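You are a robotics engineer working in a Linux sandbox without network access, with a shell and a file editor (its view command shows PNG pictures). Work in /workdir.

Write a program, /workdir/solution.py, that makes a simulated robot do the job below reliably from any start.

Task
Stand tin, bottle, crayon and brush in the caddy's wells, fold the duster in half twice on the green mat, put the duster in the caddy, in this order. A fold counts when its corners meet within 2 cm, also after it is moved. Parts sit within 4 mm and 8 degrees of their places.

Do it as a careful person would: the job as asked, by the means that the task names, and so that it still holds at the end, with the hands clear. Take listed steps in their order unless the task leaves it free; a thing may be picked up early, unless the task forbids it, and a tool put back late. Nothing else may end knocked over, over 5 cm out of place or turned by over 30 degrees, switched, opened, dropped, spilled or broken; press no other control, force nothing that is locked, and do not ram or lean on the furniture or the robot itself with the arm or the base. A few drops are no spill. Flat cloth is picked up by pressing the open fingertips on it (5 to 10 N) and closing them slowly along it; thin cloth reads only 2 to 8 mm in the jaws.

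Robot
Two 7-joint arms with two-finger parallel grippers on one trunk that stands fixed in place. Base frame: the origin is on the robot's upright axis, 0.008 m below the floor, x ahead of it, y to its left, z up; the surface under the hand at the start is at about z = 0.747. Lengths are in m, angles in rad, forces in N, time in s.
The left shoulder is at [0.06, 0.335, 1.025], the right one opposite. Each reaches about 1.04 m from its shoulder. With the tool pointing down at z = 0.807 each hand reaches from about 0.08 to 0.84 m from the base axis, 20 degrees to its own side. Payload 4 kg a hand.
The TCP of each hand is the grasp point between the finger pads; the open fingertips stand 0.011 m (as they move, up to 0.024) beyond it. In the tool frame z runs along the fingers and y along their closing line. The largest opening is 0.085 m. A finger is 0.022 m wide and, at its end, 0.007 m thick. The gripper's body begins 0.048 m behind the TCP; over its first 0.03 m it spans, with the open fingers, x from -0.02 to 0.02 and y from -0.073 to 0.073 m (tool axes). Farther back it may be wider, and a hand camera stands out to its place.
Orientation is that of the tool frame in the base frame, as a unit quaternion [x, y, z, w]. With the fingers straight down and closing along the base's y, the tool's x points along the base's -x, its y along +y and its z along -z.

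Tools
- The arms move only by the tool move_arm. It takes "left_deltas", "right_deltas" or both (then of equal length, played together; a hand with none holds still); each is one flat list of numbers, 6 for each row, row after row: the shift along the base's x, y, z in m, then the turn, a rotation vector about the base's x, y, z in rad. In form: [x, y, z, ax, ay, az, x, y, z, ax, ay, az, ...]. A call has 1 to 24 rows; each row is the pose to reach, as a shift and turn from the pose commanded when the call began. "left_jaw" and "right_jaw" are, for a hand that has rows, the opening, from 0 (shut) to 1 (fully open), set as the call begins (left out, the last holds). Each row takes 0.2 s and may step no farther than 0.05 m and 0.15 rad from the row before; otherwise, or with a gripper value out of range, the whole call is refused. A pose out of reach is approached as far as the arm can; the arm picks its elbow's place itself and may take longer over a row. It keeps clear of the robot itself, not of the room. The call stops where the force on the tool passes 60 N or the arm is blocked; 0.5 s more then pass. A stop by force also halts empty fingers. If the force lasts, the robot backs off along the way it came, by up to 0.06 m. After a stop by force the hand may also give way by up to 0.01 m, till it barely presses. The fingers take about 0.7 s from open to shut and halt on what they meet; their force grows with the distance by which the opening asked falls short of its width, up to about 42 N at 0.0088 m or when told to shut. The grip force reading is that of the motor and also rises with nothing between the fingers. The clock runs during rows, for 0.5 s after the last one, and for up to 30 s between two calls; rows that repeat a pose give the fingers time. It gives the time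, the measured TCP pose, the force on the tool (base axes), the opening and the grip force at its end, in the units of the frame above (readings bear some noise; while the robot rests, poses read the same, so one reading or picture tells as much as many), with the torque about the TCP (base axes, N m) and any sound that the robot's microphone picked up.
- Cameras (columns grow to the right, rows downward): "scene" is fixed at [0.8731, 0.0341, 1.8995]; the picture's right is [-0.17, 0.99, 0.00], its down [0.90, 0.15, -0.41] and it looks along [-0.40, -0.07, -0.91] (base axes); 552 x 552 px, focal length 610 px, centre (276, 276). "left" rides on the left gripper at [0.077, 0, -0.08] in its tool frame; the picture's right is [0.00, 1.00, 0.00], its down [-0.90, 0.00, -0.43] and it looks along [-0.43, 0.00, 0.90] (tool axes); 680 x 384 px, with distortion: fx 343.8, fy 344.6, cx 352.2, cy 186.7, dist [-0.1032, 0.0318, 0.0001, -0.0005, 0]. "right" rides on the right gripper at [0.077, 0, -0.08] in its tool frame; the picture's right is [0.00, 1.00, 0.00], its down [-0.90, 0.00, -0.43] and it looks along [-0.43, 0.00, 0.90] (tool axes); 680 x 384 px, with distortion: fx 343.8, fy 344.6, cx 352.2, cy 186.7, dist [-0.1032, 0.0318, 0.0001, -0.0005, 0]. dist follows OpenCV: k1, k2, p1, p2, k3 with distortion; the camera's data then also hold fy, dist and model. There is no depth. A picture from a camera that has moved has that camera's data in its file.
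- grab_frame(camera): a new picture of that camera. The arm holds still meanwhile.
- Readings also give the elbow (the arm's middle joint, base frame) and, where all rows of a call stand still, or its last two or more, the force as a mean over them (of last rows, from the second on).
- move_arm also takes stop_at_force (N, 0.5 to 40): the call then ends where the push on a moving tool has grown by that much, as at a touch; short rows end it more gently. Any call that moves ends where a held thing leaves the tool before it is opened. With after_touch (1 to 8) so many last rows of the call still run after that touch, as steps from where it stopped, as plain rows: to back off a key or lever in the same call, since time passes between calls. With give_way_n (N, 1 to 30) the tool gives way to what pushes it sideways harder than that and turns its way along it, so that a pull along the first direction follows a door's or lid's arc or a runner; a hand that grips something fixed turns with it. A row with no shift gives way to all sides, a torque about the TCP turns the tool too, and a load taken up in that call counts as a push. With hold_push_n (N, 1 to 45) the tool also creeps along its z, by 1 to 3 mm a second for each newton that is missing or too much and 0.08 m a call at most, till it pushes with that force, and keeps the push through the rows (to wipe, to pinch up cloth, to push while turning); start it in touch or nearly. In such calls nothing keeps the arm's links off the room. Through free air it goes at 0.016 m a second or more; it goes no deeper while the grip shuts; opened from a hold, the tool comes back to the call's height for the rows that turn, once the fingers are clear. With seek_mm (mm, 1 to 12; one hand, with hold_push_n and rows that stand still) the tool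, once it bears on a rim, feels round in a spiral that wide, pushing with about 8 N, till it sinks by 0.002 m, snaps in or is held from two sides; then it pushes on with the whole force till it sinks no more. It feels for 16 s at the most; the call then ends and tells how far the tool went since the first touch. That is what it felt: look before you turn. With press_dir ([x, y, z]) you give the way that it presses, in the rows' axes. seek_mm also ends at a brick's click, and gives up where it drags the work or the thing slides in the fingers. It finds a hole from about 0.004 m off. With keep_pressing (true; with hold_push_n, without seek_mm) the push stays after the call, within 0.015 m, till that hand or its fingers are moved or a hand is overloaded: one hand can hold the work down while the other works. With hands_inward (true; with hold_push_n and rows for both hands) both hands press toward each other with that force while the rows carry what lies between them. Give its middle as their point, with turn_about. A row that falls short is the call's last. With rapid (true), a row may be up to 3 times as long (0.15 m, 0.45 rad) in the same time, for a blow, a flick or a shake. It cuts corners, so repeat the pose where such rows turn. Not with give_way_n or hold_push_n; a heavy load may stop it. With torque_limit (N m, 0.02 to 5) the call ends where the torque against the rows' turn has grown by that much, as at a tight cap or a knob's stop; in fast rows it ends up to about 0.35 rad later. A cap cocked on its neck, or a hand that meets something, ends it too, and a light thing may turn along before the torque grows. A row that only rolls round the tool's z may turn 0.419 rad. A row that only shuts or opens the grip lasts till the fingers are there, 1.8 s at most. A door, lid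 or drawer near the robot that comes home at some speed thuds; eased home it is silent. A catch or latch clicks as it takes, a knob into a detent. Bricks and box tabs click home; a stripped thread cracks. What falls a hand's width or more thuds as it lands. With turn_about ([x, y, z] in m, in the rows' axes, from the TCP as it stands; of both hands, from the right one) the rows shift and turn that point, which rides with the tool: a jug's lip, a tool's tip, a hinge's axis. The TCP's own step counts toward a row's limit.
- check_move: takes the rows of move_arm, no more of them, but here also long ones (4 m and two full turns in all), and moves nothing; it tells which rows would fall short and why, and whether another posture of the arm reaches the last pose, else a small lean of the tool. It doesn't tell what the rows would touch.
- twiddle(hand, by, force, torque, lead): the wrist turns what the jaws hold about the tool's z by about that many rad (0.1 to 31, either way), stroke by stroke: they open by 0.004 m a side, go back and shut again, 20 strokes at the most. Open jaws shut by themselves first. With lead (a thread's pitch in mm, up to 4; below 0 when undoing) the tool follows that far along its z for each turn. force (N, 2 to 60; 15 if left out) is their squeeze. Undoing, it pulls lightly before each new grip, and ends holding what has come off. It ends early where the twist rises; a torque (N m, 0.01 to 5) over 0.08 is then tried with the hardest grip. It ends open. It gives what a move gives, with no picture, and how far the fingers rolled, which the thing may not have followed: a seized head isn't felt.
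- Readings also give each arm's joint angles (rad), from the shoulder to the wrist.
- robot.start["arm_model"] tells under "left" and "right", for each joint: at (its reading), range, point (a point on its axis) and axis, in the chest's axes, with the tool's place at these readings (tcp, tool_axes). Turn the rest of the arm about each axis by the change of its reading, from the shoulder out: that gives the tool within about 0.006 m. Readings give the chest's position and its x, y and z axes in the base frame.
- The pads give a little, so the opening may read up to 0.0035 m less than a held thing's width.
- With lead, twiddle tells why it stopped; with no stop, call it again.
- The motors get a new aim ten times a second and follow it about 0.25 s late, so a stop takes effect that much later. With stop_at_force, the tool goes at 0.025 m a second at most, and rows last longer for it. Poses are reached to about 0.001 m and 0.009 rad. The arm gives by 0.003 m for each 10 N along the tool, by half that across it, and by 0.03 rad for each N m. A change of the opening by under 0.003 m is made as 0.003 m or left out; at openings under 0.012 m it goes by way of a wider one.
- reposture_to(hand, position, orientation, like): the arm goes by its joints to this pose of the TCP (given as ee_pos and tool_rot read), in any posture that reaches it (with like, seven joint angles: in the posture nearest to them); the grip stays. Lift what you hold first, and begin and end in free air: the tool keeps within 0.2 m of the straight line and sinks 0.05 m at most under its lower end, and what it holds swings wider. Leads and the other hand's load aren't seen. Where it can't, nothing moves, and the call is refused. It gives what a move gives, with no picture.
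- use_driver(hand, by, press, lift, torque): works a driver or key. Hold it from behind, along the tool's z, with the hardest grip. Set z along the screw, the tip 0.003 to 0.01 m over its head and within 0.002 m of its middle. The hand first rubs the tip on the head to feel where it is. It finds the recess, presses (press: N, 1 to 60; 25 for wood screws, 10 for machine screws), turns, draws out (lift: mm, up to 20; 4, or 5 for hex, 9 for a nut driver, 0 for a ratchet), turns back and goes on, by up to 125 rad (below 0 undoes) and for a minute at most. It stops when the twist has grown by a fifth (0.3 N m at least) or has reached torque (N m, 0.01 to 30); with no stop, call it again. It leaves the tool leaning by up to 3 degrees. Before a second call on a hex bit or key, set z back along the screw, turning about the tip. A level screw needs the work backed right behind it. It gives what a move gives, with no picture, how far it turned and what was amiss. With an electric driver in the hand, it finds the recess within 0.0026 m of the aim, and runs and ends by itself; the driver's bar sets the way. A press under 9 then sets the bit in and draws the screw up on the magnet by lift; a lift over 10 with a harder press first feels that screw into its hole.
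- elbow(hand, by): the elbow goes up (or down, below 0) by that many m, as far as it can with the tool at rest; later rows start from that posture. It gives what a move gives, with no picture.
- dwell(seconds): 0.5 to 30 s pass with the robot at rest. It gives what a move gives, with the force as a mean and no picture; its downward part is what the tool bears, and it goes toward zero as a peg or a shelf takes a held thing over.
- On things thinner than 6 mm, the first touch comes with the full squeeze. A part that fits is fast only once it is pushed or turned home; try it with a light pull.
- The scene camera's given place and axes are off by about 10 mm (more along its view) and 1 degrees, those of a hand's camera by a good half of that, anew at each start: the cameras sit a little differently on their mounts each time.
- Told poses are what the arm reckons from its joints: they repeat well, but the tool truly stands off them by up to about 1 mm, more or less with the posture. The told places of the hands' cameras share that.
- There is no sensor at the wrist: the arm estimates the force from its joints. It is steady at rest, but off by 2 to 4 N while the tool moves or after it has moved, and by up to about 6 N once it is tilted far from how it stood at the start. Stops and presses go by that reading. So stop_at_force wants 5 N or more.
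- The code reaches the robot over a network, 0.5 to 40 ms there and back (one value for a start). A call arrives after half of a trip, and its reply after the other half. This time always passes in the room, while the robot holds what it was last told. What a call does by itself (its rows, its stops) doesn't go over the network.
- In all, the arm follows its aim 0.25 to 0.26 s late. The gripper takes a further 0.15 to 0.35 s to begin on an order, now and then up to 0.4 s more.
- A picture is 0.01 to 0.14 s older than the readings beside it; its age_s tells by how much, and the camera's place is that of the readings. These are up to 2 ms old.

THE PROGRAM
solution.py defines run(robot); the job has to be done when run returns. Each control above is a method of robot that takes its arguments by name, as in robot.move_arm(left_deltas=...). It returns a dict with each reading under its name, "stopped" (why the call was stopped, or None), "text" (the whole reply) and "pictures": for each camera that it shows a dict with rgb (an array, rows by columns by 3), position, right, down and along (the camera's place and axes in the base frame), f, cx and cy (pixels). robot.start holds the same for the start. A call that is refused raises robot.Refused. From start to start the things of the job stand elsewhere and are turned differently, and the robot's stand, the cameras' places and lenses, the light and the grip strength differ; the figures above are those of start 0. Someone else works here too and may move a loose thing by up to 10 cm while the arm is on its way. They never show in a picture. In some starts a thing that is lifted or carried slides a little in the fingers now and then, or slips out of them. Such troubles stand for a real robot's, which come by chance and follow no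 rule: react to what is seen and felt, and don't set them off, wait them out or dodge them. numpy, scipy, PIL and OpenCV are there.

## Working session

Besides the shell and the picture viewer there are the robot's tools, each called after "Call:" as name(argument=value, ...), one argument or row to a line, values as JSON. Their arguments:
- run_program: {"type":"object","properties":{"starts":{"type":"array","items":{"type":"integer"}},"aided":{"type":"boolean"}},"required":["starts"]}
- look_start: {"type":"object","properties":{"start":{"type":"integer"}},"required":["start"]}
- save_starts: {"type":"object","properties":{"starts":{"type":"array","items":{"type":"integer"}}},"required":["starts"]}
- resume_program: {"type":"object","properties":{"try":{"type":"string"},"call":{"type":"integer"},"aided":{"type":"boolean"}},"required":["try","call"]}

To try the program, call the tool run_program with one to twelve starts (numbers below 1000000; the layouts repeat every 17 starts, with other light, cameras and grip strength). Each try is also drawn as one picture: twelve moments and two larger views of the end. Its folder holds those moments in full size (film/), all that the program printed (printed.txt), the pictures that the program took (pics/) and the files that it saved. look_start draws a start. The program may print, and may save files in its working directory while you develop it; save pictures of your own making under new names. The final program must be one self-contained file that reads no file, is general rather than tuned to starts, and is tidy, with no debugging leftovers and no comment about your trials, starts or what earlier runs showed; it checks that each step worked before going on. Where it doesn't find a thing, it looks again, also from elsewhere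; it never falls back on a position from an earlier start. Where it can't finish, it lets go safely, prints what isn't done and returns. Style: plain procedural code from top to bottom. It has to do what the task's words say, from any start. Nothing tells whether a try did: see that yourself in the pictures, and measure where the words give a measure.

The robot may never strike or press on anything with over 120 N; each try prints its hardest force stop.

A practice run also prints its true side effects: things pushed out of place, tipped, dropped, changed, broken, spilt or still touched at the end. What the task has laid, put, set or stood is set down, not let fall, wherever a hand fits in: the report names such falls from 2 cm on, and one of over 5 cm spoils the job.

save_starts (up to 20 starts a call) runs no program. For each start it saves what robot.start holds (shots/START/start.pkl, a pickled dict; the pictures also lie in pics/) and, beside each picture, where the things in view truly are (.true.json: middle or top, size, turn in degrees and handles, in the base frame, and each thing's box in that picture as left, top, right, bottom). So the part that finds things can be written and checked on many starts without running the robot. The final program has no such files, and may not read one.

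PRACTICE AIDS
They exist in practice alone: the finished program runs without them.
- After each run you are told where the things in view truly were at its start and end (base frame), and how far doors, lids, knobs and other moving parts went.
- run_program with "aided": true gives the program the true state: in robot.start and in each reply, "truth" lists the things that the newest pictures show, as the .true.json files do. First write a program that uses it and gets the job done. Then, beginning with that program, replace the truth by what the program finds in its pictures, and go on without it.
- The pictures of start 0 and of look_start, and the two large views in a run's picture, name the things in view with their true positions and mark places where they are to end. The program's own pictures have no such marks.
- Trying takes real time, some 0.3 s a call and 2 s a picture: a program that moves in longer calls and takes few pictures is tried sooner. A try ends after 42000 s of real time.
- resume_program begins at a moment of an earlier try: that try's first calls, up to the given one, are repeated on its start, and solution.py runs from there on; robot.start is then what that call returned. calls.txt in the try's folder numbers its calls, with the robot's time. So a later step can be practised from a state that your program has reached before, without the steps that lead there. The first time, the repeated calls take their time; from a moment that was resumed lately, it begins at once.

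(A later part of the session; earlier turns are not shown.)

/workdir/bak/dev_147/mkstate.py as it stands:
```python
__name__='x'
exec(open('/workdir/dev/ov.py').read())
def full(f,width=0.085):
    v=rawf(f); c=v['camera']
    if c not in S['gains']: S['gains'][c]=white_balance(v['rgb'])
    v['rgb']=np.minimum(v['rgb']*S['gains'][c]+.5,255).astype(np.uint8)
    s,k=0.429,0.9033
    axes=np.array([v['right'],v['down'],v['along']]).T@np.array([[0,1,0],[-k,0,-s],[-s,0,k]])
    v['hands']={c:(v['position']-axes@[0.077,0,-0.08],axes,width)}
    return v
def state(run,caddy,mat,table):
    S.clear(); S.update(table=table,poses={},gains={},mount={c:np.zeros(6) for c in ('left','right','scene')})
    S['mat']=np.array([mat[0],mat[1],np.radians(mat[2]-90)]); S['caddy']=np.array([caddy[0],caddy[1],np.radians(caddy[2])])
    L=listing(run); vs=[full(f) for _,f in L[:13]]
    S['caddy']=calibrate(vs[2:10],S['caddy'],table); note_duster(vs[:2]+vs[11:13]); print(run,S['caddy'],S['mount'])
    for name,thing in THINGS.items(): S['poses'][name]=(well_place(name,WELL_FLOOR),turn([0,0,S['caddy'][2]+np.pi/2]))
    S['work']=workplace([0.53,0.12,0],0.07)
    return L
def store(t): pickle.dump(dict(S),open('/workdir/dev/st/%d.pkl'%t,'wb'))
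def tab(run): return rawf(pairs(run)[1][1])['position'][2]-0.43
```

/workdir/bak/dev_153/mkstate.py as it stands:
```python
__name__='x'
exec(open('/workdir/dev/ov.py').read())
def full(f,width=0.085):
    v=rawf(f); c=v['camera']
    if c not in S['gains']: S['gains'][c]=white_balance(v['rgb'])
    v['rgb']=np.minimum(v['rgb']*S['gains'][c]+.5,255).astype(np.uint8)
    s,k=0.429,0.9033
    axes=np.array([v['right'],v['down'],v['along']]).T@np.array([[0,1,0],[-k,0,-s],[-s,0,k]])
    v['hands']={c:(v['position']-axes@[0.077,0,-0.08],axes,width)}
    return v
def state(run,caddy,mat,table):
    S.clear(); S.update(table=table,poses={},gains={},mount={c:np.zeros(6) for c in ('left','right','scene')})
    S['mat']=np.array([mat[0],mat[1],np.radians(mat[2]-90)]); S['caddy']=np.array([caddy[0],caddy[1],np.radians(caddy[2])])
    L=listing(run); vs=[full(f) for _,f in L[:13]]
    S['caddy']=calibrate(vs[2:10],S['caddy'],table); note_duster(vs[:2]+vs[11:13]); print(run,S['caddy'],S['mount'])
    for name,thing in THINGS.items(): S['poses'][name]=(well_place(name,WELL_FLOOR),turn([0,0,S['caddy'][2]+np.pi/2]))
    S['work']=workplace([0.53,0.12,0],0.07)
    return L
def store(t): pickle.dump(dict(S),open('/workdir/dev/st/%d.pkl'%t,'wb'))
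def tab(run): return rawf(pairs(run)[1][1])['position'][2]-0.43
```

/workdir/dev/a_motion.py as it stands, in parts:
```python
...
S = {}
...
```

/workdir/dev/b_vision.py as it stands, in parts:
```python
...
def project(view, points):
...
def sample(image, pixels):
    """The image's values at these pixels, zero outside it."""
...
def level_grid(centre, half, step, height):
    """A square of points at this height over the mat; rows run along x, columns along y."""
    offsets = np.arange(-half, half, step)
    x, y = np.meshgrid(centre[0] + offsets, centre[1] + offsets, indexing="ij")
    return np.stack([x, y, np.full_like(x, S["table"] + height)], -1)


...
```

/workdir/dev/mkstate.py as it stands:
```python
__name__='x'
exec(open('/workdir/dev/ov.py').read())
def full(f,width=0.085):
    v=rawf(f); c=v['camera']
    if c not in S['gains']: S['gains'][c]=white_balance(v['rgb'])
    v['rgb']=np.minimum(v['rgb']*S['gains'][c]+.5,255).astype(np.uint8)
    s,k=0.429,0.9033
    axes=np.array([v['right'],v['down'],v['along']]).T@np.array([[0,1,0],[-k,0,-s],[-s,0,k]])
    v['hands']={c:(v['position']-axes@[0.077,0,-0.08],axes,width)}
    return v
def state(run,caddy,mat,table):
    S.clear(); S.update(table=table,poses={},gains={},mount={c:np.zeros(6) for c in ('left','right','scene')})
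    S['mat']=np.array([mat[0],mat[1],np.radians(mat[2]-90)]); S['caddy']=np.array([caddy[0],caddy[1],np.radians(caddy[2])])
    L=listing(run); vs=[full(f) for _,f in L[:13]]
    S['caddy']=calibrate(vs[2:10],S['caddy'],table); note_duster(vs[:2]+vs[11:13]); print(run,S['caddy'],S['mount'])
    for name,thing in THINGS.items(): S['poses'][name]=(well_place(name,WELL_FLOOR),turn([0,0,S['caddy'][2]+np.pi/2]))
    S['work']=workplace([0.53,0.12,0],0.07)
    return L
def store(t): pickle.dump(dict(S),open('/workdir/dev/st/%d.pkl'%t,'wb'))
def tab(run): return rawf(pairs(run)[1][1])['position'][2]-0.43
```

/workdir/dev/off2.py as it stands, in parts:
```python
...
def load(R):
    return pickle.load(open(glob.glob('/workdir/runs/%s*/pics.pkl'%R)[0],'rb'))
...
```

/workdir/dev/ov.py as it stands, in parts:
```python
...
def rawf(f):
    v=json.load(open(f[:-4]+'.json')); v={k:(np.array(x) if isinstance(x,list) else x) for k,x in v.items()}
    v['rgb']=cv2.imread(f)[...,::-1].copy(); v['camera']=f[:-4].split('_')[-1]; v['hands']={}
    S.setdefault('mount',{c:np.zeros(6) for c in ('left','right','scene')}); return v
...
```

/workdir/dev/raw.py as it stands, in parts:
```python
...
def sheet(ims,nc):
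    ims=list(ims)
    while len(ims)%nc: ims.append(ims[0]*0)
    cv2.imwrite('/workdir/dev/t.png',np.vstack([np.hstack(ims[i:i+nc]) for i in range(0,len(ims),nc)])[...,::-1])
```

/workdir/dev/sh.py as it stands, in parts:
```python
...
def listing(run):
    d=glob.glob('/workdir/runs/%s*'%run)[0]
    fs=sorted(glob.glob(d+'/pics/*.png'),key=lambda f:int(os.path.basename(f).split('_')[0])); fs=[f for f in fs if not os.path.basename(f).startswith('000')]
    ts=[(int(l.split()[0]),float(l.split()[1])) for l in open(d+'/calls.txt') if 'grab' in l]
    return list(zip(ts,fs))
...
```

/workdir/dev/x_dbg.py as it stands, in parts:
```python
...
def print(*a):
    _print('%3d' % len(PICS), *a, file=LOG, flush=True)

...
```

Call:
run_program(
  starts=[270,271,272,273,274,275,276,277,278,279,280,281],
  aided=false,
)

```text
start 270: the program ran to its end; ended at 685 s after 380 calls; force stops 0; side effects: none; picture: runs/153_start270/film.png
truly, at the start (base frame, m): caddy middle [0.529, -0.422, 0.758], turned -89.0 degrees; wax tin middle [0.427, -0.189, 0.759], turned -100.0 degrees; oil bottle middle [0.419, -0.064, 0.785], turned -96.0 degrees; filler crayon middle [0.716, -0.242, 0.778], turned 93.0 degrees; buffing brush middle [0.612, -0.231, 0.761], turned -18.0 degrees; duster middle [0.596, 0.168, 0.763], its own corners [[0.713, 0.137, 0.746], [0.615, 0.157, 0.745], [0.447, 0.153, 0.746], [0.62, 0.241, 0.746]], 27% lying open; green mat top [0.687, -0.132, 0.745], turned 83.0 degrees; caddy top [0.496, -0.423, 0.75], turned 91.0 degrees; short divider middle [0.557, -0.634, 0.761], turned -97.0 degrees; drawer pull middle [0.355, -0.638, 0.766], turned -97.0 degrees; short divider middle [0.551, -0.676, 0.761], turned -97.0 degrees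; long divider middle [0.426, -0.673, 0.761], turned -97.0 degrees; drawer side middle [0.546, -0.719, 0.773], turned -97.0 degrees; drawer pull middle [0.347, -0.698, 0.766], turned -97.0 degrees
truly, at the end (base frame, m): caddy middle [0.529, -0.422, 0.758], turned -89.0 degrees; wax tin middle [0.641, -0.34, 0.772], turned -112.0 degrees; oil bottle middle [0.643, -0.402, 0.797], turned 178.0 degrees; filler crayon middle [0.645, -0.455, 0.79], turned 20.0 degrees; buffing brush middle [0.645, -0.509, 0.773], turned 2.0 degrees; duster middle [0.496, -0.42, 0.753], its own corners [[0.571, -0.348, 0.751], [0.567, -0.345, 0.756], [0.572, -0.35, 0.755], [0.553, -0.35, 0.758]], 26% lying open; green mat top [0.687, -0.132, 0.745], turned 83.0 degrees; caddy top [0.496, -0.423, 0.75], turned 91.0 degrees; drawer pull middle [0.355, -0.638, 0.766], turned -97.0 degrees; drawer pull middle [0.347, -0.698, 0.766], turned -97.0 degrees; long divider middle [0.426, -0.673, 0.761], turned -97.0 degrees; short divider middle [0.557, -0.634, 0.761], turned -97.0 degrees; short divider middle [0.551, -0.676, 0.761], turned -97.0 degrees; drawer side middle [0.546, -0.719, 0.773], turned -97.0 degrees; drawer side middle [0.54, -0.763, 0.773], turned -97.0 degrees; scrap tray middle [0.537, 0.382, 0.756], turned -97.0 degrees

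start 271: the program ran to its end; ended at 610 s after 339 calls; force stops 0; side effects: none; picture: runs/153_start271/film.png
truly, at the start (base frame, m): caddy middle [0.448, -0.195, 0.762], turned -89.0 degrees; wax tin middle [0.307, -0.003, 0.763], turned 177.0 degrees; oil bottle middle [0.591, 0.029, 0.788], turned -64.0 degrees; filler crayon middle [0.288, 0.205, 0.782], turned -57.0 degrees; buffing brush middle [0.352, 0.071, 0.765], turned 112.0 degrees; duster middle [0.457, 0.343, 0.77], its own corners [[0.583, 0.358, 0.753], [0.483, 0.352, 0.749], [0.397, 0.232, 0.749], [0.466, 0.397, 0.776]], 24% lying open; green mat top [0.581, 0.129, 0.749], turned 94.0 degrees; caddy top [0.415, -0.196, 0.754], turned 91.0 degrees; short divider middle [0.549, -0.389, 0.764], turned -86.0 degrees
truly, at the end (base frame, m): caddy middle [0.448, -0.195, 0.762], turned -89.0 degrees; wax tin middle [0.56, -0.112, 0.775], turned 137.0 degrees; oil bottle middle [0.562, -0.174, 0.8], turned -46.0 degrees; filler crayon middle [0.563, -0.227, 0.794], turned -54.0 degrees; buffing brush middle [0.564, -0.284, 0.777], turned -179.0 degrees; duster middle [0.416, -0.198, 0.756], its own corners [[0.49, -0.272, 0.756], [0.485, -0.267, 0.754], [0.495, -0.263, 0.757], [0.487, -0.274, 0.757]], 27% lying open; green mat top [0.581, 0.129, 0.749], turned 94.0 degrees; caddy top [0.415, -0.196, 0.754], turned 91.0 degrees; drawer pull middle [0.355, -0.492, 0.769], turned -86.0 degrees; scrap tray middle [0.335, 0.604, 0.76], turned -86.0 degrees; drawer end middle [0.347, -0.702, 0.777], turned -86.0 degrees; drawer pull middle [0.351, -0.432, 0.769], turned -86.0 degrees; cherry insert middle [0.303, 0.746, 0.786], turned -86.0 degrees; cherry insert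 middle [0.353, 0.749, 0.786], turned -86.0 degrees; drawer face middle [0.411, -0.698, 0.774], turned -86.0 degrees; long divider middle [0.428, -0.452, 0.764], turned -86.0 degrees

start 272: the program ran to its end; ended at 1413 s after 759 calls; force stops 0; side effects: none; picture: runs/153_start272/film.png
truly, at the start (base frame, m): caddy middle [0.52, -0.303, 0.751], turned -90.0 degrees; wax tin middle [0.63, -0.096, 0.752], turned 56.0 degrees; oil bottle middle [0.489, 0.094, 0.777], turned 161.0 degrees; filler crayon middle [0.357, -0.073, 0.771], turned -85.0 degrees; buffing brush middle [0.454, -0.053, 0.754], turned -118.0 degrees; duster middle [0.513, 0.213, 0.754], its own corners [[0.633, 0.247, 0.74], [0.535, 0.224, 0.738], [0.391, 0.116, 0.738], [0.512, 0.274, 0.738]], 25% lying open; green mat top [0.649, -0.023, 0.738], turned 89.0 degrees; caddy top [0.487, -0.303, 0.743], turned 90.0 degrees; scrap tray middle [0.447, 0.472, 0.749], turned -91.0 degrees; short divider middle [0.572, -0.536, 0.753], turned -91.0 degrees; drawer pull middle [0.371, -0.562, 0.758], turned -91.0 degrees; short divider middle [0.571, -0.578, 0.753], turned -91.0 degrees; long divider middle [0.445, -0.588, 0.753], turned -91.0 degrees
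truly, at the end (base frame, m): caddy middle [0.52, -0.303, 0.751], turned -90.0 degrees; wax tin middle [0.635, -0.222, 0.764], turned 58.0 degrees; oil bottle middle [0.635, -0.283, 0.789], turned 173.0 degrees; filler crayon middle [0.635, -0.336, 0.783], turned -73.0 degrees; buffing brush middle [0.636, -0.392, 0.766], turned -180.0 degrees; duster middle [0.492, -0.301, 0.746], its own corners [[0.558, -0.22, 0.745], [0.563, -0.23, 0.752], [0.565, -0.229, 0.751], [0.559, -0.218, 0.746]], 26% lying open; green mat top [0.649, -0.023, 0.738], turned 89.0 degrees; caddy top [0.487, -0.303, 0.743], turned 90.0 degrees; drawer pull middle [0.371, -0.562, 0.758], turned -91.0 degrees; drawer pull middle [0.37, -0.622, 0.758], turned -91.0 degrees; cherry insert middle [0.477, 0.614, 0.775], turned -91.0 degrees; long divider middle [0.445, -0.588, 0.753], turned -91.0 degrees; scrap tray middle [0.447, 0.472, 0.749], turned -91.0 degrees; drawer end middle [0.343, -0.831, 0.766], turned -91.0 degrees; drawer side middle [0.57, -0.621, 0.766], turned -91.0 degrees; short divider middle [0.571, -0.578, 0.753], turned -91.0 degrees

start 273: the program ran to its end; ended at 552 s after 320 calls; force stops 0; side effects: none; picture: runs/153_start273/film.png
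truly, at the start (base frame, m): caddy middle [0.531, -0.255, 0.748], turned -82.0 degrees; wax tin middle [0.651, -0.068, 0.75], turned 115.0 degrees; oil bottle middle [0.569, -0.01, 0.775], turned -135.0 degrees; filler crayon middle [0.477, 0.09, 0.768], turned -122.0 degrees; buffing brush middle [0.391, -0.058, 0.752], turned 42.0 degrees; duster middle [0.501, 0.246, 0.755], its own corners [[0.6, 0.312, 0.738], [0.522, 0.251, 0.736], [0.428, 0.105, 0.736], [0.507, 0.301, 0.737]], 25% lying open; green mat top [0.618, 0.039, 0.735], turned 96.0 degrees; caddy top [0.499, -0.259, 0.74], turned 98.0 degrees; short divider middle [0.608, -0.48, 0.751], turned -84.0 degrees; drawer pull middle [0.412, -0.531, 0.756], turned -84.0 degrees; short divider middle [0.612, -0.522, 0.751], turned -84.0 degrees
truly, at the end (base frame, m): caddy middle [0.531, -0.255, 0.748], turned -82.0 degrees; wax tin middle [0.634, -0.16, 0.762], turned 82.0 degrees; oil bottle middle [0.643, -0.222, 0.787], turned 156.0 degrees; filler crayon middle [0.649, -0.274, 0.78], turned 144.0 degrees; buffing brush middle [0.657, -0.328, 0.764], turned 8.0 degrees; duster middle [0.5, -0.253, 0.744], its own corners [[0.567, -0.176, 0.744], [0.562, -0.171, 0.742], [0.559, -0.17, 0.744], [0.555, -0.171, 0.743]], 26% lying open; green mat top [0.618, 0.039, 0.735], turned 96.0 degrees; caddy top [0.499, -0.259, 0.74], turned 98.0 degrees; cherry insert middle [0.314, 0.643, 0.773], turned -84.0 degrees; cherry insert middle [0.264, 0.638, 0.773], turned -84.0 degrees; cherry insert middle [0.364, 0.648, 0.773], turned -84.0 degrees; cherry insert middle [0.414, 0.654, 0.773], turned -84.0 degrees; drawer pull middle [0.412, -0.531, 0.756], turned -84.0 degrees; drawer pull middle [0.419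, -0.591, 0.756], turned -84.0 degrees; scrap tray middle [0.352, 0.503, 0.746], turned -84.0 degrees; shelf unit middle [0.502, 0.655, 0.783], turned -84.0 degrees

start 274: the program ran to its end; ended at 585 s after 334 calls; force stops 0; side effects: none; picture: runs/153_start274/film.png
truly, at the start (base frame, m): caddy middle [0.625, -0.274, 0.747], turned -80.0 degrees; wax tin middle [0.49, -0.112, 0.749], turned 163.0 degrees; oil bottle middle [0.617, -0.022, 0.774], turned 168.0 degrees; filler crayon middle [0.589, -0.128, 0.767], turned 173.0 degrees; buffing brush middle [0.561, 0.058, 0.751], turned 101.0 degrees; duster middle [0.52, 0.252, 0.753], its own corners [[0.632, 0.278, 0.735], [0.528, 0.262, 0.735], [0.391, 0.161, 0.735], [0.537, 0.309, 0.737]], 26% lying open; green mat top [0.706, 0.01, 0.734], turned 99.0 degrees; caddy top [0.592, -0.279, 0.739], turned 100.0 degrees; drawer pull middle [0.526, -0.569, 0.755], turned -81.0 degrees; short divider middle [0.719, -0.509, 0.75], turned -81.0 degrees
truly, at the end (base frame, m): caddy middle [0.625, -0.274, 0.747], turned -80.0 degrees; wax tin middle [0.725, -0.177, 0.761], turned 144.0 degrees; oil bottle middle [0.735, -0.238, 0.786], turned -164.0 degrees; filler crayon middle [0.744, -0.29, 0.779], turned 49.0 degrees; buffing brush middle [0.752, -0.344, 0.763], turned 9.0 degrees; duster middle [0.595, -0.277, 0.742], its own corners [[0.658, -0.195, 0.741], [0.657, -0.193, 0.741], [0.655, -0.195, 0.743], [0.656, -0.198, 0.742]], 26% lying open; green mat top [0.706, 0.01, 0.734], turned 99.0 degrees; caddy top [0.592, -0.279, 0.739], turned 100.0 degrees; cherry insert middle [0.326, 0.592, 0.772], turned -81.0 degrees; cherry insert middle [0.375, 0.599, 0.772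], turned -81.0 degrees; cherry insert middle [0.425, 0.607, 0.772], turned -81.0 degrees; scrap tray middle [0.419, 0.462, 0.745], turned -81.0 degrees; drawer pull middle [0.526, -0.569, 0.755], turned -81.0 degrees; drawer pull middle [0.535, -0.628, 0.755], turned -81.0 degrees; long divider middle [0.604, -0.583, 0.75], turned -81.0 degrees

start 275: the program ran to its end; ended at 990 s after 533 calls; force stops 0; side effects: none; picture: runs/153_start275/film.png
truly, at the start (base frame, m): caddy middle [0.572, -0.255, 0.758], turned -89.0 degrees; wax tin middle [0.335, -0.208, 0.76], turned 110.0 degrees; oil bottle middle [0.563, -0.01, 0.785], turned 88.0 degrees; filler crayon middle [0.345, -0.102, 0.778], turned 124.0 degrees; buffing brush middle [0.424, 0.009, 0.762], turned 34.0 degrees; duster middle [0.537, 0.18, 0.765], its own corners [[0.644, 0.217, 0.746], [0.554, 0.187, 0.746], [0.489, 0.108, 0.75], [0.551, 0.218, 0.756]], 20% lying open; green mat top [0.622, -0.061, 0.745], turned 88.0 degrees; caddy top [0.539, -0.256, 0.75], turned 91.0 degrees; scrap tray middle [0.422, 0.435, 0.756], turned -92.0 degrees; short divider middle [0.543, -0.573, 0.761], turned -92.0 degrees; drawer pull middle [0.342, -0.598, 0.766], turned -92.0 degrees
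truly, at the end (base frame, m): caddy middle [0.575, -0.185, 0.758], turned -89.0 degrees; wax tin middle [0.689, -0.104, 0.772], turned 107.0 degrees; oil bottle middle [0.69, -0.165, 0.797], turned 108.0 degrees; filler crayon middle [0.69, -0.217, 0.79], turned 141.0 degrees; buffing brush middle [0.691, -0.276, 0.774], turned 1.0 degrees; duster middle [0.544, -0.186, 0.753], its own corners [[0.614, -0.11, 0.751], [0.613, -0.107, 0.753], [0.615, -0.11, 0.753], [0.61, -0.113, 0.755]], 27% lying open; green mat top [0.622, -0.061, 0.745], turned 88.0 degrees; caddy top [0.543, -0.186, 0.75], turned 91.0 degrees; drawer pull middle [0.342, -0.598, 0.766], turned -92.0 degrees; drawer pull middle [0.34, -0.658, 0.766], turned -92.0 degrees; long divider middle [0.416, -0.625, 0.761], turned -92.0 degrees; scrap tray middle [0.422, 0.435, 0.756], turned -92.0 degrees; short divider middle [0.543, -0.573, 0.761], turned -92.0 degrees; drawer side middle [0.54, -0.658, 0.773], turned -92.0 degrees; short divider middle [0.542, -0.615, 0.761], turned -92.0 degrees; drawer side middle [0.539, -0.703, 0.773], turned -92.0 degrees

start 276: the program ran to its end; ended at 773 s after 434 calls; force stops 0; side effects: none; picture: runs/153_start276/film.png
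truly, at the start (base frame, m): caddy middle [0.743, -0.21, 0.756], turned 94.0 degrees; wax tin middle [0.628, -0.019, 0.758], turned -160.0 degrees; oil bottle middle [0.593, 0.092, 0.783], turned 9.0 degrees; filler crayon middle [0.527, -0.165, 0.776], turned 31.0 degrees; buffing brush middle [0.426, 0.028, 0.76], turned 114.0 degrees; duster middle [0.47, 0.297, 0.762], its own corners [[0.595, 0.311, 0.747], [0.495, 0.295, 0.744], [0.363, 0.205, 0.744], [0.486, 0.342, 0.744]], 25% lying open; green mat top [0.686, 0.054, 0.743], turned 102.0 degrees; caddy top [0.776, -0.208, 0.748], turned -86.0 degrees; scrap tray middle [0.374, 0.489, 0.754], turned -78.0 degrees
truly, at the end (base frame, m): caddy middle [0.789, -0.177, 0.756], turned 91.0 degrees; wax tin middle [0.677, -0.259, 0.77], turned 174.0 degrees; oil bottle middle [0.676, -0.196, 0.795], turned 14.0 degrees; filler crayon middle [0.675, -0.146, 0.788], turned 69.0 degrees; buffing brush middle [0.675, -0.09, 0.772], turned -179.0 degrees; duster middle [0.822, -0.176, 0.751], its own corners [[0.752, -0.251, 0.749], [0.751, -0.251, 0.752], [0.748, -0.248, 0.755], [0.749, -0.247, 0.756]], 26% lying open; green mat top [0.686, 0.054, 0.743], turned 102.0 degrees; caddy top [0.822, -0.177, 0.748], turned -89.0 degrees; cherry insert middle [0.273, 0.614, 0.781], turned -78.0 degrees; cherry insert middle [0.322, 0.624, 0.781], turned -78.0 degrees; cherry insert middle [0.371, 0.635, 0.781], turned -78.0 degrees; cherry insert middle [0.42, 0.645, 0.781], turned -78.0 degrees; scrap tray middle [0.374, 0.489, 0.754], turned -78.0 degrees; shelf unit middle [0.508, 0.655, 0.791], turned -78.0 degrees; drawer pull middle [0.538, -0.534, 0.764], turned -78.0 degrees; drawer pull middle [0.551, -0.593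, 0.764], turned -78.0 degrees

start 277: the program ran to its end; ended at 656 s after 368 calls; force stops 0; side effects: none; picture: runs/153_start277/film.png
truly, at the start (base frame, m): caddy middle [0.691, -0.337, 0.748], turned -108.0 degrees; wax tin middle [0.711, -0.089, 0.75], turned 138.0 degrees; oil bottle middle [0.523, -0.134, 0.775], turned 33.0 degrees; filler crayon middle [0.466, -0.216, 0.768], turned 11.0 degrees; buffing brush middle [0.465, -0.054, 0.752], turned -159.0 degrees; duster middle [0.574, 0.148, 0.753], its own corners [[0.695, 0.167, 0.739], [0.602, 0.155, 0.736], [0.468, 0.046, 0.736], [0.599, 0.199, 0.736]], 25% lying open; green mat top [0.73, -0.123, 0.736], turned 88.0 degrees; caddy top [0.659, -0.327, 0.74], turned 72.0 degrees; scrap tray middle [0.535, 0.375, 0.746], turned -92.0 degrees
truly, at the end (base frame, m): caddy middle [0.657, -0.409, 0.748], turned -109.0 degrees; wax tin middle [0.791, -0.371, 0.762], turned 100.0 degrees; oil bottle middle [0.771, -0.431, 0.787], turned 41.0 degrees; filler crayon middle [0.753, -0.479, 0.78], turned 37.0 degrees; buffing brush middle [0.734, -0.531, 0.764], turned 161.0 degrees; duster middle [0.63, -0.405, 0.743], its own corners [[0.666, -0.503, 0.742], [0.66, -0.495, 0.744], [0.669, -0.492, 0.748], [0.669, -0.504, 0.741]], 27% lying open; green mat top [0.73, -0.123, 0.736], turned 88.0 degrees; caddy top [0.626, -0.399, 0.74], turned 71.0 degrees; cherry insert middle [0.468, 0.521, 0.773], turned -92.0 degrees; drawer pull middle [0.444, -0.657, 0.756], turned -92.0 degrees; cherry insert middle [0.518, 0.519, 0.773], turned -92.0 degrees; drawer pull middle [0.442, -0.717, 0.756], turned -92.0 degrees; cherry insert middle [0.568, 0.517, 0.773], turned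 -92.0 degrees; long divider middle [0.518, -0.685, 0.751], turned -92.0 degrees; cherry insert middle [0.618, 0.515, 0.773], turned -92.0 degrees; scrap tray middle [0.535, 0.375, 0.746], turned -92.0 degrees

start 278: the program ran to its end; ended at 595 s after 332 calls; force stops 0; side effects: none; picture: runs/153_start278/film.png
truly, at the start (base frame, m): caddy middle [0.56, -0.394, 0.759], turned -94.0 degrees; wax tin middle [0.687, -0.182, 0.76], turned 175.0 degrees; oil bottle middle [0.567, -0.223, 0.785], turned -139.0 degrees; filler crayon middle [0.671, -0.087, 0.779], turned -92.0 degrees; buffing brush middle [0.472, -0.118, 0.762], turned -67.0 degrees; duster middle [0.602, 0.101, 0.767], its own corners [[0.708, 0.139, 0.749], [0.63, 0.099, 0.746], [0.484, 0.029, 0.746], [0.631, 0.167, 0.746]], 24% lying open; green mat top [0.725, -0.088, 0.746], turned 87.0 degrees; caddy top [0.527, -0.392, 0.751], turned 86.0 degrees; drawer pull middle [0.436, -0.62, 0.767], turned -93.0 degrees; short divider middle [0.637, -0.599, 0.761], turned -93.0 degrees; long divider middle [0.51, -0.649, 0.761], turned -93.0 degrees; short divider middle [0.635, -0.641, 0.761], turned -93.0 degrees; drawer pull middle [0.433, -0.68, 0.767], turned -93.0 degrees; drawer side middle [0.633, -0.684, 0.774], turned -93.0 degrees; scrap tray middle [0.532, 0.412, 0.757], turned -93.0 degrees; drawer side middle [0.631, -0.729, 0.774], turned -93.0 degrees
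truly, at the end (base frame, m): caddy middle [0.56, -0.394, 0.759], turned -94.0 degrees; wax tin middle [0.679, -0.322, 0.772], turned 159.0 degrees; oil bottle middle [0.676, -0.384, 0.797], turned -109.0 degrees; filler crayon middle [0.672, -0.436, 0.791], turned -172.0 degrees; buffing brush middle [0.668, -0.491, 0.774], turned 176.0 degrees; duster middle [0.53, -0.394, 0.753], its own corners [[0.594, -0.475, 0.752], [0.594, -0.475, 0.753], [0.603, -0.467, 0.755], [0.595, -0.477, 0.751]], 26% lying open; green mat top [0.725, -0.088, 0.746], turned 87.0 degrees; caddy top [0.527, -0.392, 0.751], turned 86.0 degrees; cherry insert middle [0.465, 0.558, 0.783], turned -93.0 degrees; drawer pull middle [0.436, -0.62, 0.767], turned -93.0 degrees; drawer pull middle [0.433, -0.68, 0.767], turned -93.0 degrees; cherry insert middle [0.515, 0.555, 0.783], turned -93.0 degrees; long divider middle [0.51, -0.649, 0.761], turned -93.0 degrees; scrap tray middle [0.532, 0.412, 0.757], turned -93.0 degrees

start 279: the program ran to its end; ended at 627 s after 349 calls; force stops 0; side effects: none; picture: runs/153_start279/film.png
truly, at the start (base frame, m): caddy middle [0.574, -0.454, 0.748], turned -110.0 degrees; wax tin middle [0.596, -0.234, 0.749], turned -120.0 degrees; oil bottle middle [0.516, -0.048, 0.775], turned 117.0 degrees; filler crayon middle [0.448, -0.14, 0.768], turned -85.0 degrees; buffing brush middle [0.693, -0.225, 0.751], turned -62.0 degrees; duster middle [0.603, 0.074, 0.754], its own corners [[0.723, 0.096, 0.736], [0.628, 0.071, 0.735], [0.505, -0.026, 0.736], [0.583, 0.154, 0.736]], 25% lying open; green mat top [0.654, -0.172, 0.735], turned 77.0 degrees; caddy top [0.543, -0.442, 0.74], turned 70.0 degrees; short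 divider middle [0.478, -0.66, 0.751], turned -103.0 degrees; scrap tray middle [0.551, 0.353, 0.746], turned -103.0 degrees; short divider middle [0.469, -0.701, 0.751], turned -103.0 degrees; drawer side middle [0.459, -0.743, 0.763], turned -103.0 degrees; long divider middle [0.344, -0.687, 0.751], turned -103.0 degrees
truly, at the end (base frame, m): caddy middle [0.574, -0.454, 0.748], turned -110.0 degrees; wax tin middle [0.709, -0.418, 0.762], turned -140.0 degrees; oil bottle middle [0.688, -0.476, 0.787], turned 125.0 degrees; filler crayon middle [0.671, -0.525, 0.78], turned -75.0 degrees; buffing brush middle [0.651, -0.576, 0.763], turned 160.0 degrees; duster middle [0.548, -0.446, 0.743], its own corners [[0.585, -0.538, 0.743], [0.592, -0.546, 0.742], [0.588, -0.545, 0.741], [0.594, -0.53, 0.747]], 26% lying open; green mat top [0.654, -0.172, 0.735], turned 77.0 degrees; caddy top [0.543, -0.443, 0.74], turned 70.0 degrees; drawer pull middle [0.276, -0.646, 0.756], turned -103.0 degrees; drawer pull middle [0.263, -0.705, 0.756], turned -103.0 degrees; long divider middle [0.344, -0.687, 0.751], turned -103.0 degrees; short divider middle [0.478, -0.66, 0.751], turned -103.0 degrees; short divider middle [0.469, -0.701, 0.751], turned -103.0 degrees; drawer side middle [0.459, -0.743, 0.763], turned -103.0 degrees; drawer side middle [0.449, -0.787, 0.763], turned -103.0 degrees

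start 280: the program ran to its end; ended at 1347 s after 756 calls; force stops 0; side effects: none; picture: runs/153_start280/film.png
truly, at the start (base frame, m): caddy middle [0.536, -0.235, 0.761], turned -89.0 degrees; wax tin middle [0.401, -0.064, 0.763], turned -117.0 degrees; oil bottle middle [0.626, -0.057, 0.788], turned -116.0 degrees; filler crayon middle [0.646, 0.094, 0.781], turned -62.0 degrees; buffing brush middle [0.727, -0.075, 0.765], turned 85.0 degrees; duster middle [0.57, 0.241, 0.767], its own corners [[0.655, 0.319, 0.749], [0.579, 0.268, 0.749], [0.515, 0.105, 0.749], [0.53, 0.306, 0.749]], 26% lying open; green mat top [0.682, 0.086, 0.748], turned 93.0 degrees; caddy top [0.503, -0.235, 0.753], turned 91.0 degrees; drawer pull middle [0.442, -0.471, 0.769], turned -87.0 degrees; short divider middle [0.641, -0.432, 0.764], turned -87.0 degrees; long divider middle [0.518, -0.492, 0.764], turned -87.0 degrees; short divider middle [0.643, -0.474, 0.764], turned -87.0 degrees; drawer pull middle [0.445, -0.531, 0.769], turned -87.0 degrees; drawer side middle [0.645, -0.516, 0.776], turned -87.0 degrees; drawer side middle [0.647, -0.561, 0.776], turned -87.0 degrees
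truly, at the end (base frame, m): caddy middle [0.506, -0.239, 0.761], turned -89.0 degrees; wax tin middle [0.62, -0.158, 0.775], turned -140.0 degrees; oil bottle middle [0.621, -0.219, 0.8], turned -96.0 degrees; filler crayon middle [0.622, -0.272, 0.793], turned -34.0 degrees; buffing brush middle [0.623, -0.326, 0.777], turned 1.0 degrees; duster middle [0.477, -0.243, 0.756], its own corners [[0.549, -0.316, 0.754], [0.551, -0.311, 0.757], [0.549, -0.319, 0.757], [0.55, -0.317, 0.755]], 26% lying open; green mat top [0.682, 0.086, 0.748], turned 93.0 degrees; caddy top [0.473, -0.24, 0.753], turned 91.0 degrees; drawer pull middle [0.445, -0.531, 0.769], turned -87.0 degrees; cherry insert middle [0.416, 0.707, 0.785], turned -87.0 degrees; drawer pull middle [0.442, -0.471, 0.769], turned -87.0 degrees; scrap tray middle [0.445, 0.566, 0.759], turned -87.0 degrees; drawer end middle [0.434, -0.741, 0.776], turned -87.0 degrees; long divider middle [0.518, -0.492, 0.764], turned -87.0 degrees; drawer face middle [0.497, -0.738, 0.773], turned -87.0 degrees

start 281: the program ran to its end; ended at 588 s after 328 calls; force stops 0; side effects: none; picture: runs/153_start281/film.png
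truly, at the start (base frame, m): caddy middle [0.65, -0.247, 0.757], turned -83.0 degrees; wax tin middle [0.73, 0.034, 0.759], turned 69.0 degrees; oil bottle middle [0.419, -0.089, 0.784], turned -35.0 degrees; filler crayon middle [0.628, -0.038, 0.777], turned 32.0 degrees; buffing brush middle [0.438, 0.008, 0.761], turned 139.0 degrees; duster middle [0.494, 0.223, 0.76], its own corners [[0.59, 0.293, 0.745], [0.486, 0.231, 0.745], [0.417, 0.109, 0.745], [0.555, 0.178, 0.745]], 26% lying open; green mat top [0.693, 0.015, 0.744], turned 104.0 degrees; caddy top [0.618, -0.251, 0.749], turned 97.0 degrees; drawer pull middle [0.573, -0.579, 0.765], turned -76.0 degrees
truly, at the end (base frame, m): caddy middle [0.65, -0.247, 0.757], turned -83.0 degrees; wax tin middle [0.755, -0.153, 0.771], turned 48.0 degrees; oil bottle middle [0.762, -0.215, 0.796], turned -12.0 degrees; filler crayon middle [0.769, -0.265, 0.789], turned 68.0 degrees; buffing brush middle [0.774, -0.322, 0.773], turned -172.0 degrees; duster middle [0.619, -0.253, 0.752], its own corners [[0.694, -0.323, 0.753], [0.698, -0.321, 0.75], [0.693, -0.323, 0.75], [0.699, -0.311, 0.754]], 26% lying open; green mat top [0.693, 0.015, 0.744], turned 104.0 degrees; caddy top [0.618, -0.251, 0.749], turned 97.0 degrees; cherry insert middle [0.353, 0.581, 0.782], turned -76.0 degrees; cherry insert middle [0.401, 0.593, 0.782], turned -76.0 degrees; shelf unit middle [0.489, 0.607, 0.792], turned -76.0 degrees; scrap tray middle [0.362, 0.435, 0.755], turned -76.0 degrees; drawer pull middle [0.573, -0.579, 0.765], turned -76.0 degrees; drawer pull middle [0.587, -0.637, 0.765], turned -76.0 degrees
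```

```bash
cd /workdir; cat > /tmp/a.py <<'E'
import numpy as np, glob, cv2
from scipy.spatial.distance import pdist
C={270:[[0.571, -0.348, 0.751], [0.567, -0.345, 0.756], [0.572, -0.35, 0.755], [0.553, -0.35, 0.758]],
271:[[0.49, -0.272, 0.756], [0.485, -0.267, 0.754], [0.495, -0.263, 0.757], [0.487, -0.274, 0.757]],
272:[[0.558, -0.22, 0.745], [0.563, -0.23, 0.752], [0.565, -0.229, 0.751], [0.559, -0.218, 0.746]],
273:[[0.567, -0.176, 0.744], [0.562, -0.171, 0.742], [0.559, -0.17, 0.744], [0.555, -0.171, 0.743]],
274:[[0.658, -0.195, 0.741], [0.657, -0.193, 0.741], [0.655, -0.195, 0.743], [0.656, -0.198, 0.742]],
275:[[0.614, -0.11, 0.751], [0.613, -0.107, 0.753], [0.615, -0.11, 0.753], [0.61, -0.113, 0.755]],
276:[[0.752, -0.251, 0.749], [0.751, -0.251, 0.752], [0.748, -0.248, 0.755], [0.749, -0.247, 0.756]],
277:[[0.666, -0.503, 0.742], [0.66, -0.495, 0.744], [0.669, -0.492, 0.748], [0.669, -0.504, 0.741]],
278:[[0.594, -0.475, 0.752], [0.594, -0.475, 0.753], [0.603, -0.467, 0.755], [0.595, -0.477, 0.751]],
279:[[0.585, -0.538, 0.743], [0.592, -0.546, 0.742], [0.588, -0.545, 0.741], [0.594, -0.53, 0.747]],
280:[[0.549, -0.316, 0.754], [0.551, -0.311, 0.757], [0.549, -0.319, 0.757], [0.55, -0.317, 0.755]],
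281:[[0.694, -0.323, 0.753], [0.698, -0.321, 0.75], [0.693, -0.323, 0.75], [0.699, -0.311, 0.754]]}
ims=[]
for s,c in C.items():
    d='runs/153_start%d'%s
    print(s,'max gap %.1f'%(1000*pdist(c).max()),'printed:',repr(open(d+'/printed.txt').read()[:100]))
    f=sorted(glob.glob(d+'/pics/*right.png'),key=lambda f:int(f.split('/')[-1].split('_')[0]))[-5]
    a=cv2.resize(cv2.imread(f)[:,84:620],(420,300)); cv2.putText(a,str(s),(5,20),0,.7,(255,255,255),2); ims.append(a)
cv2.imwrite('dev/t.png',np.vstack([np.hstack(ims[i:i+4]) for i in (0,4,8)]))
E
python3 /tmp/a.py; head -4 runs/153_start272/calls.txt; for d in runs/153_*; do echo $d; awk 'NF>4' $d/calls.txt | cut -c1-110 | grep -i "left the\|slip\|thud" | head; done; cmp solution.py bak/solution_153.py && cmp solution.py runs/153_start270/solution.py && echo same
```

```text
270 max gap 19.4 printed: ''
271 max gap 13.6 printed: ''
272 max gap 14.0 printed: ''
273 max gap 13.0 printed: ''
274 max gap 5.2 printed: ''
275 max gap 7.0 printed: ''
276 max gap 8.6 printed: ''
277 max gap 13.9 printed: ''
278 max gap 13.4 printed: ''
279 max gap 17.2 printed: ''
280 max gap 8.2 printed: ''
281 max gap 14.0 printed: ''
1 5.3 s move_arm
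2 6.7 s move_arm
3 6.7 s grab_frame
4 6.7 s grab_frame
runs/153_start270
runs/153_start271
runs/153_start272
runs/153_start273
runs/153_start274
runs/153_start275
runs/153_start276
runs/153_start277
runs/153_start278
runs/153_start279
runs/153_start280
runs/153_start281
same
```

View /workdir/dev/t.png

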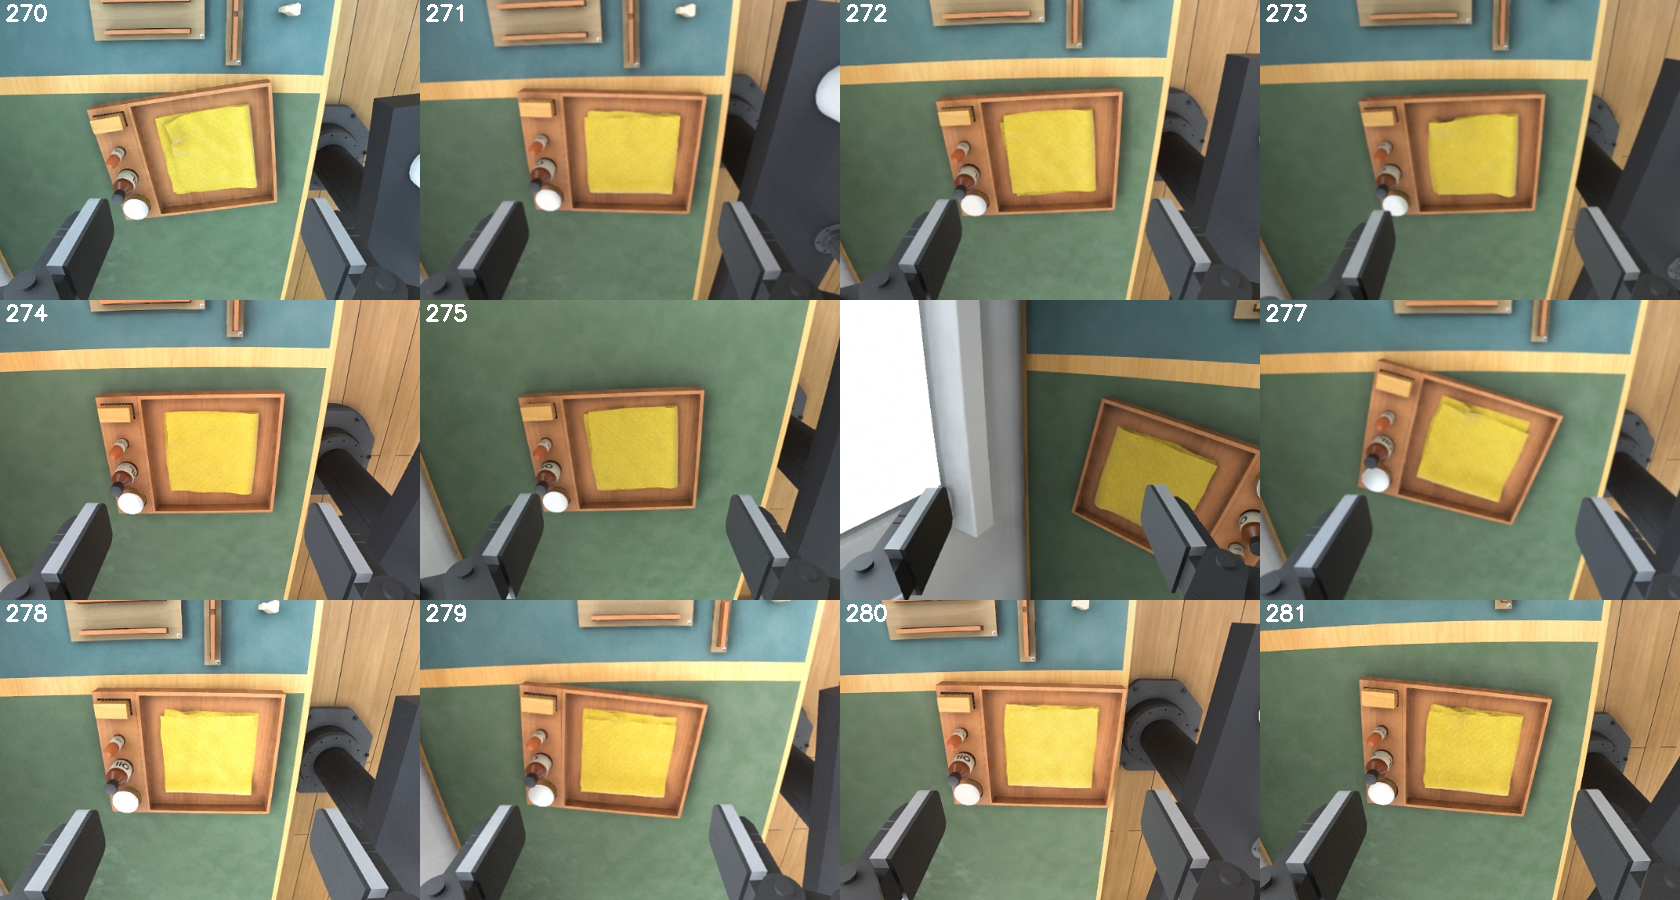

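```bash
cd /workdir; awk 'NF>4' runs/153_*/calls.txt | cut -c1-140 | head -5; cat > /tmp/a.py <<'E'
exec(open('dev/mkstate.py').read())
ims=[]
for s,c in ((270,[0.496,-0.42,0.755]),(277,[0.63,-0.405,0.744]),(272,[0.492,-0.301,0.747])):
    f=sorted(glob.glob('runs/153_start%d/pics/*right.png'%s),key=lambda f:int(f.split('/')[-1].split('_')[0]))[-5]
    S.update(table=c[2]); v=rawf(f)
    g=level_grid(np.array(c),0.1,0.0004,0)[:500,:500][::-1,::-1]
    a=np.ascontiguousarray(sample(v['rgb'],project(v,g)).astype(np.uint8)); cv2.line(a,(225,250),(275,250),(0,0,0),2); ims.append(a)
sheet(ims,3)
for s in range(270,282):
    L=listing('153_start%d'%s); print(s,len(L),' '.join('%d%s'%(t,f.split('_')[-1][0]) for t,f in L[36:50:2]))
E
python3 /tmp/a.py
```

```text
Traceback (most recent call last):
  File "/tmp/a.py", line 10, in <module>
    L=listing('153_start%d'%s); print(s,len(L),' '.join('%d%s'%(t,f.split('_')[-1][0]) for t,f in L[36:50:2]))
                                               ~~~~~~~~^^^^^^^^^^^^^^^^^^^^^^^^^^^^^^^^^^^^^^^^^^^^^^^^^^^^^^
  File "/tmp/a.py", line 10, in <genexpr>
    L=listing('153_start%d'%s); print(s,len(L),' '.join('%d%s'%(t,f.split('_')[-1][0]) for t,f in L[36:50:2]))
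                                                        ~~~~~~^~~~~~~~~~~~~~~~~~~~~~~~
TypeError: %d format: a real number is required, not tuple
```

View /workdir/dev/t.png

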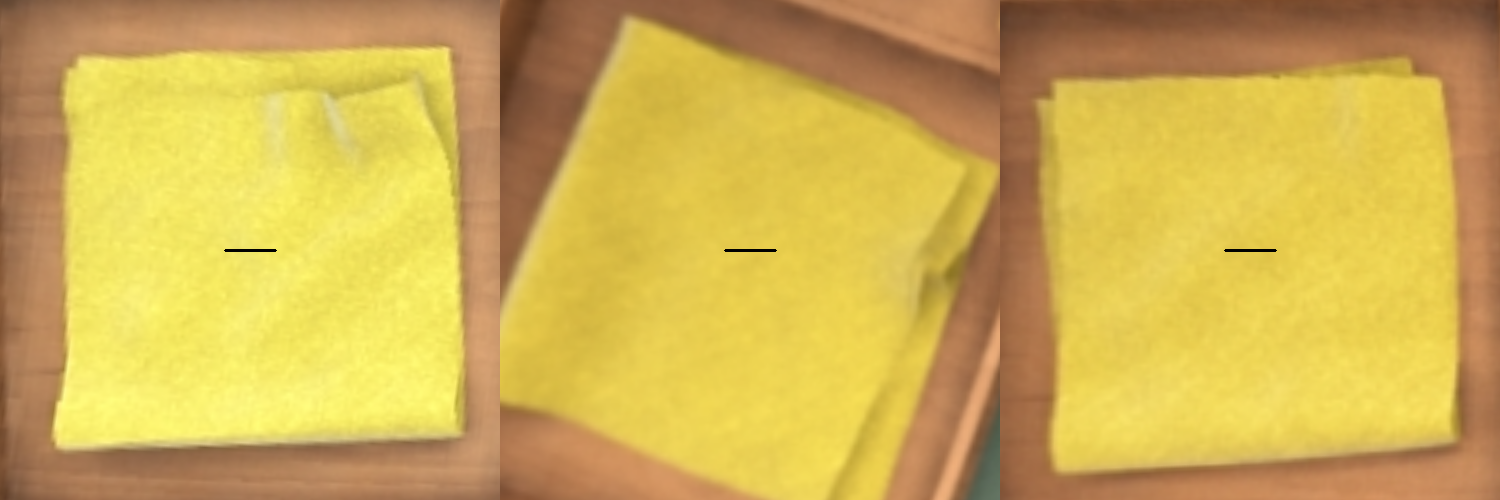

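```bash
cd /workdir; cat > /tmp/a.py <<'E'
exec(open('dev/mkstate.py').read())
for s in range(270,282):
    L=listing('153_start%d'%s); out=''
    for k,(t,f) in enumerate(L[13:70]):
        v=json.load(open(f[:-4]+'.json')); z=v['position'][2]-tab('153_start%d'%s)
        out+='(G%d)'%t[-1] if z<0.135 else '.' if z<0.19 else '-' if z<0.34 else '^'
    print(s,out)
print(L[13][0])
E
python3 /tmp/a.py; cat dev/sh.py | head -20
```

```text
270 -.(G89)(G91).---(G117)(G120).--.(G148)(G150)---.(G176)(G179)---^^-(G216)(G218)(G220)-(G239)(G242)(G245)-.(G271)(G273)--^^------^^^-^^^^
271 -.(G86)(G88).---(G112)(G114).--.(G141)(G143)---.(G171)(G173)-.-^^-------^--^^^^^(G397)(G411)(G413).^^^^-^^^^--
272 -.(G88)(G90)---.(G109)(G111).---(G134)(G136).--.(G163)(G165)---.(G190)(G192)--^^^^^^------^^^-^^-------^-
273 -.(G89)(G91).---(G114)(G116).--.(G141)(G143)---.(G169)(G171)--^^-------^--^^^^^(G375)(G389)(G391).^^^^-^^----
274 -.(G86)(G88).---(G114)(G116).--.(G141)(G143)---.(G167)(G169)--^^------^^^^^^^^^(G406)(G420)(G422).^^^^-^^----
275 -.(G89)(G91).-^---.(G133)(G136).---(G163)(G165).--.(G189)(G191)---.(G222)(G224)--^^-------^--^^^^^(G440)^^----
276 -.(G87)(G89).-^---.(G126)(G128).---(G152)(G154).--.(G178)(G180)-.--.(G207)(G209).-^^-------^--^^^^-------
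277 -....-^---.(G127)(G129).---...---..---.(G217)(G219)--^^------^^^-^^^^^(G442)(G456)(G458).^^^
278 -.(G88)(G90).---(G114)(G116).--.(G139)(G141)---.(G164)(G166)--^^------^^^-^^^^^(G380)(G395)(G397).^^^^-^^^^---
279 -.(G90)(G92).---(G118)(G120).--.(G148)(G150)---.(G177)(G179)--^^------^^^-^^^^^(G411)(G425)(G427).^^^^-^^^^---
280 -.(G86)(G89).-^---.(G125)(G127)---.(G147)(G149).---(G172)(G174).---..---.(G227)(G229)--^^------^^^-^^^^^(G452)
281 -....---...---..---...--^^-------^--^^^^^(G380)(G394)(G397).^^^^-^^^^---
(35, 78.3)
import sys,glob,cv2,numpy as np,os
def listing(run):
    d=glob.glob('/workdir/runs/%s*'%run)[0]
    fs=sorted(glob.glob(d+'/pics/*.png'),key=lambda f:int(os.path.basename(f).split('_')[0])); fs=[f for f in fs if not os.path.basename(f).startswith('000')]
    ts=[(int(l.split()[0]),float(l.split()[1])) for l in open(d+'/calls.txt') if 'grab' in l]
    return list(zip(ts,fs))
if __name__=='__main__':
    sc=float(sys.argv[1]); nc=int(sys.argv[2]); ims=[]
    for a in sys.argv[3:]:
        run,ns=a.split(':'); t0,t1=map(float,ns.split('-'))
        for (c,t),f in listing(run):
            if t0<=t<=t1:
                im=cv2.imread(f)
                if im.shape[1]==680: im=im[:,120:580]
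                im=cv2.resize(im,(int(460*sc),int(384*sc)),interpolation=cv2.INTER_AREA); cv2.putText(im,'%s c%d t%.0f'%(f.split('/')[-1][:-4],c,t),(3,14),0,.5,(255,255,255)); ims.append(im)
    while len(ims)%nc: ims.append(ims[0]*0)
    cv2.imwrite('/workdir/dev/t.png',np.vstack([np.hstack(ims[i:i+nc]) for i in range(0,len(ims),nc)])); print(len(ims))
```

```bash
cd /workdir; python3 dev/sh.py 0.42 8 153_start270:178-272 153_start272:90-110 153_start280:127-148
```

```text
32
```

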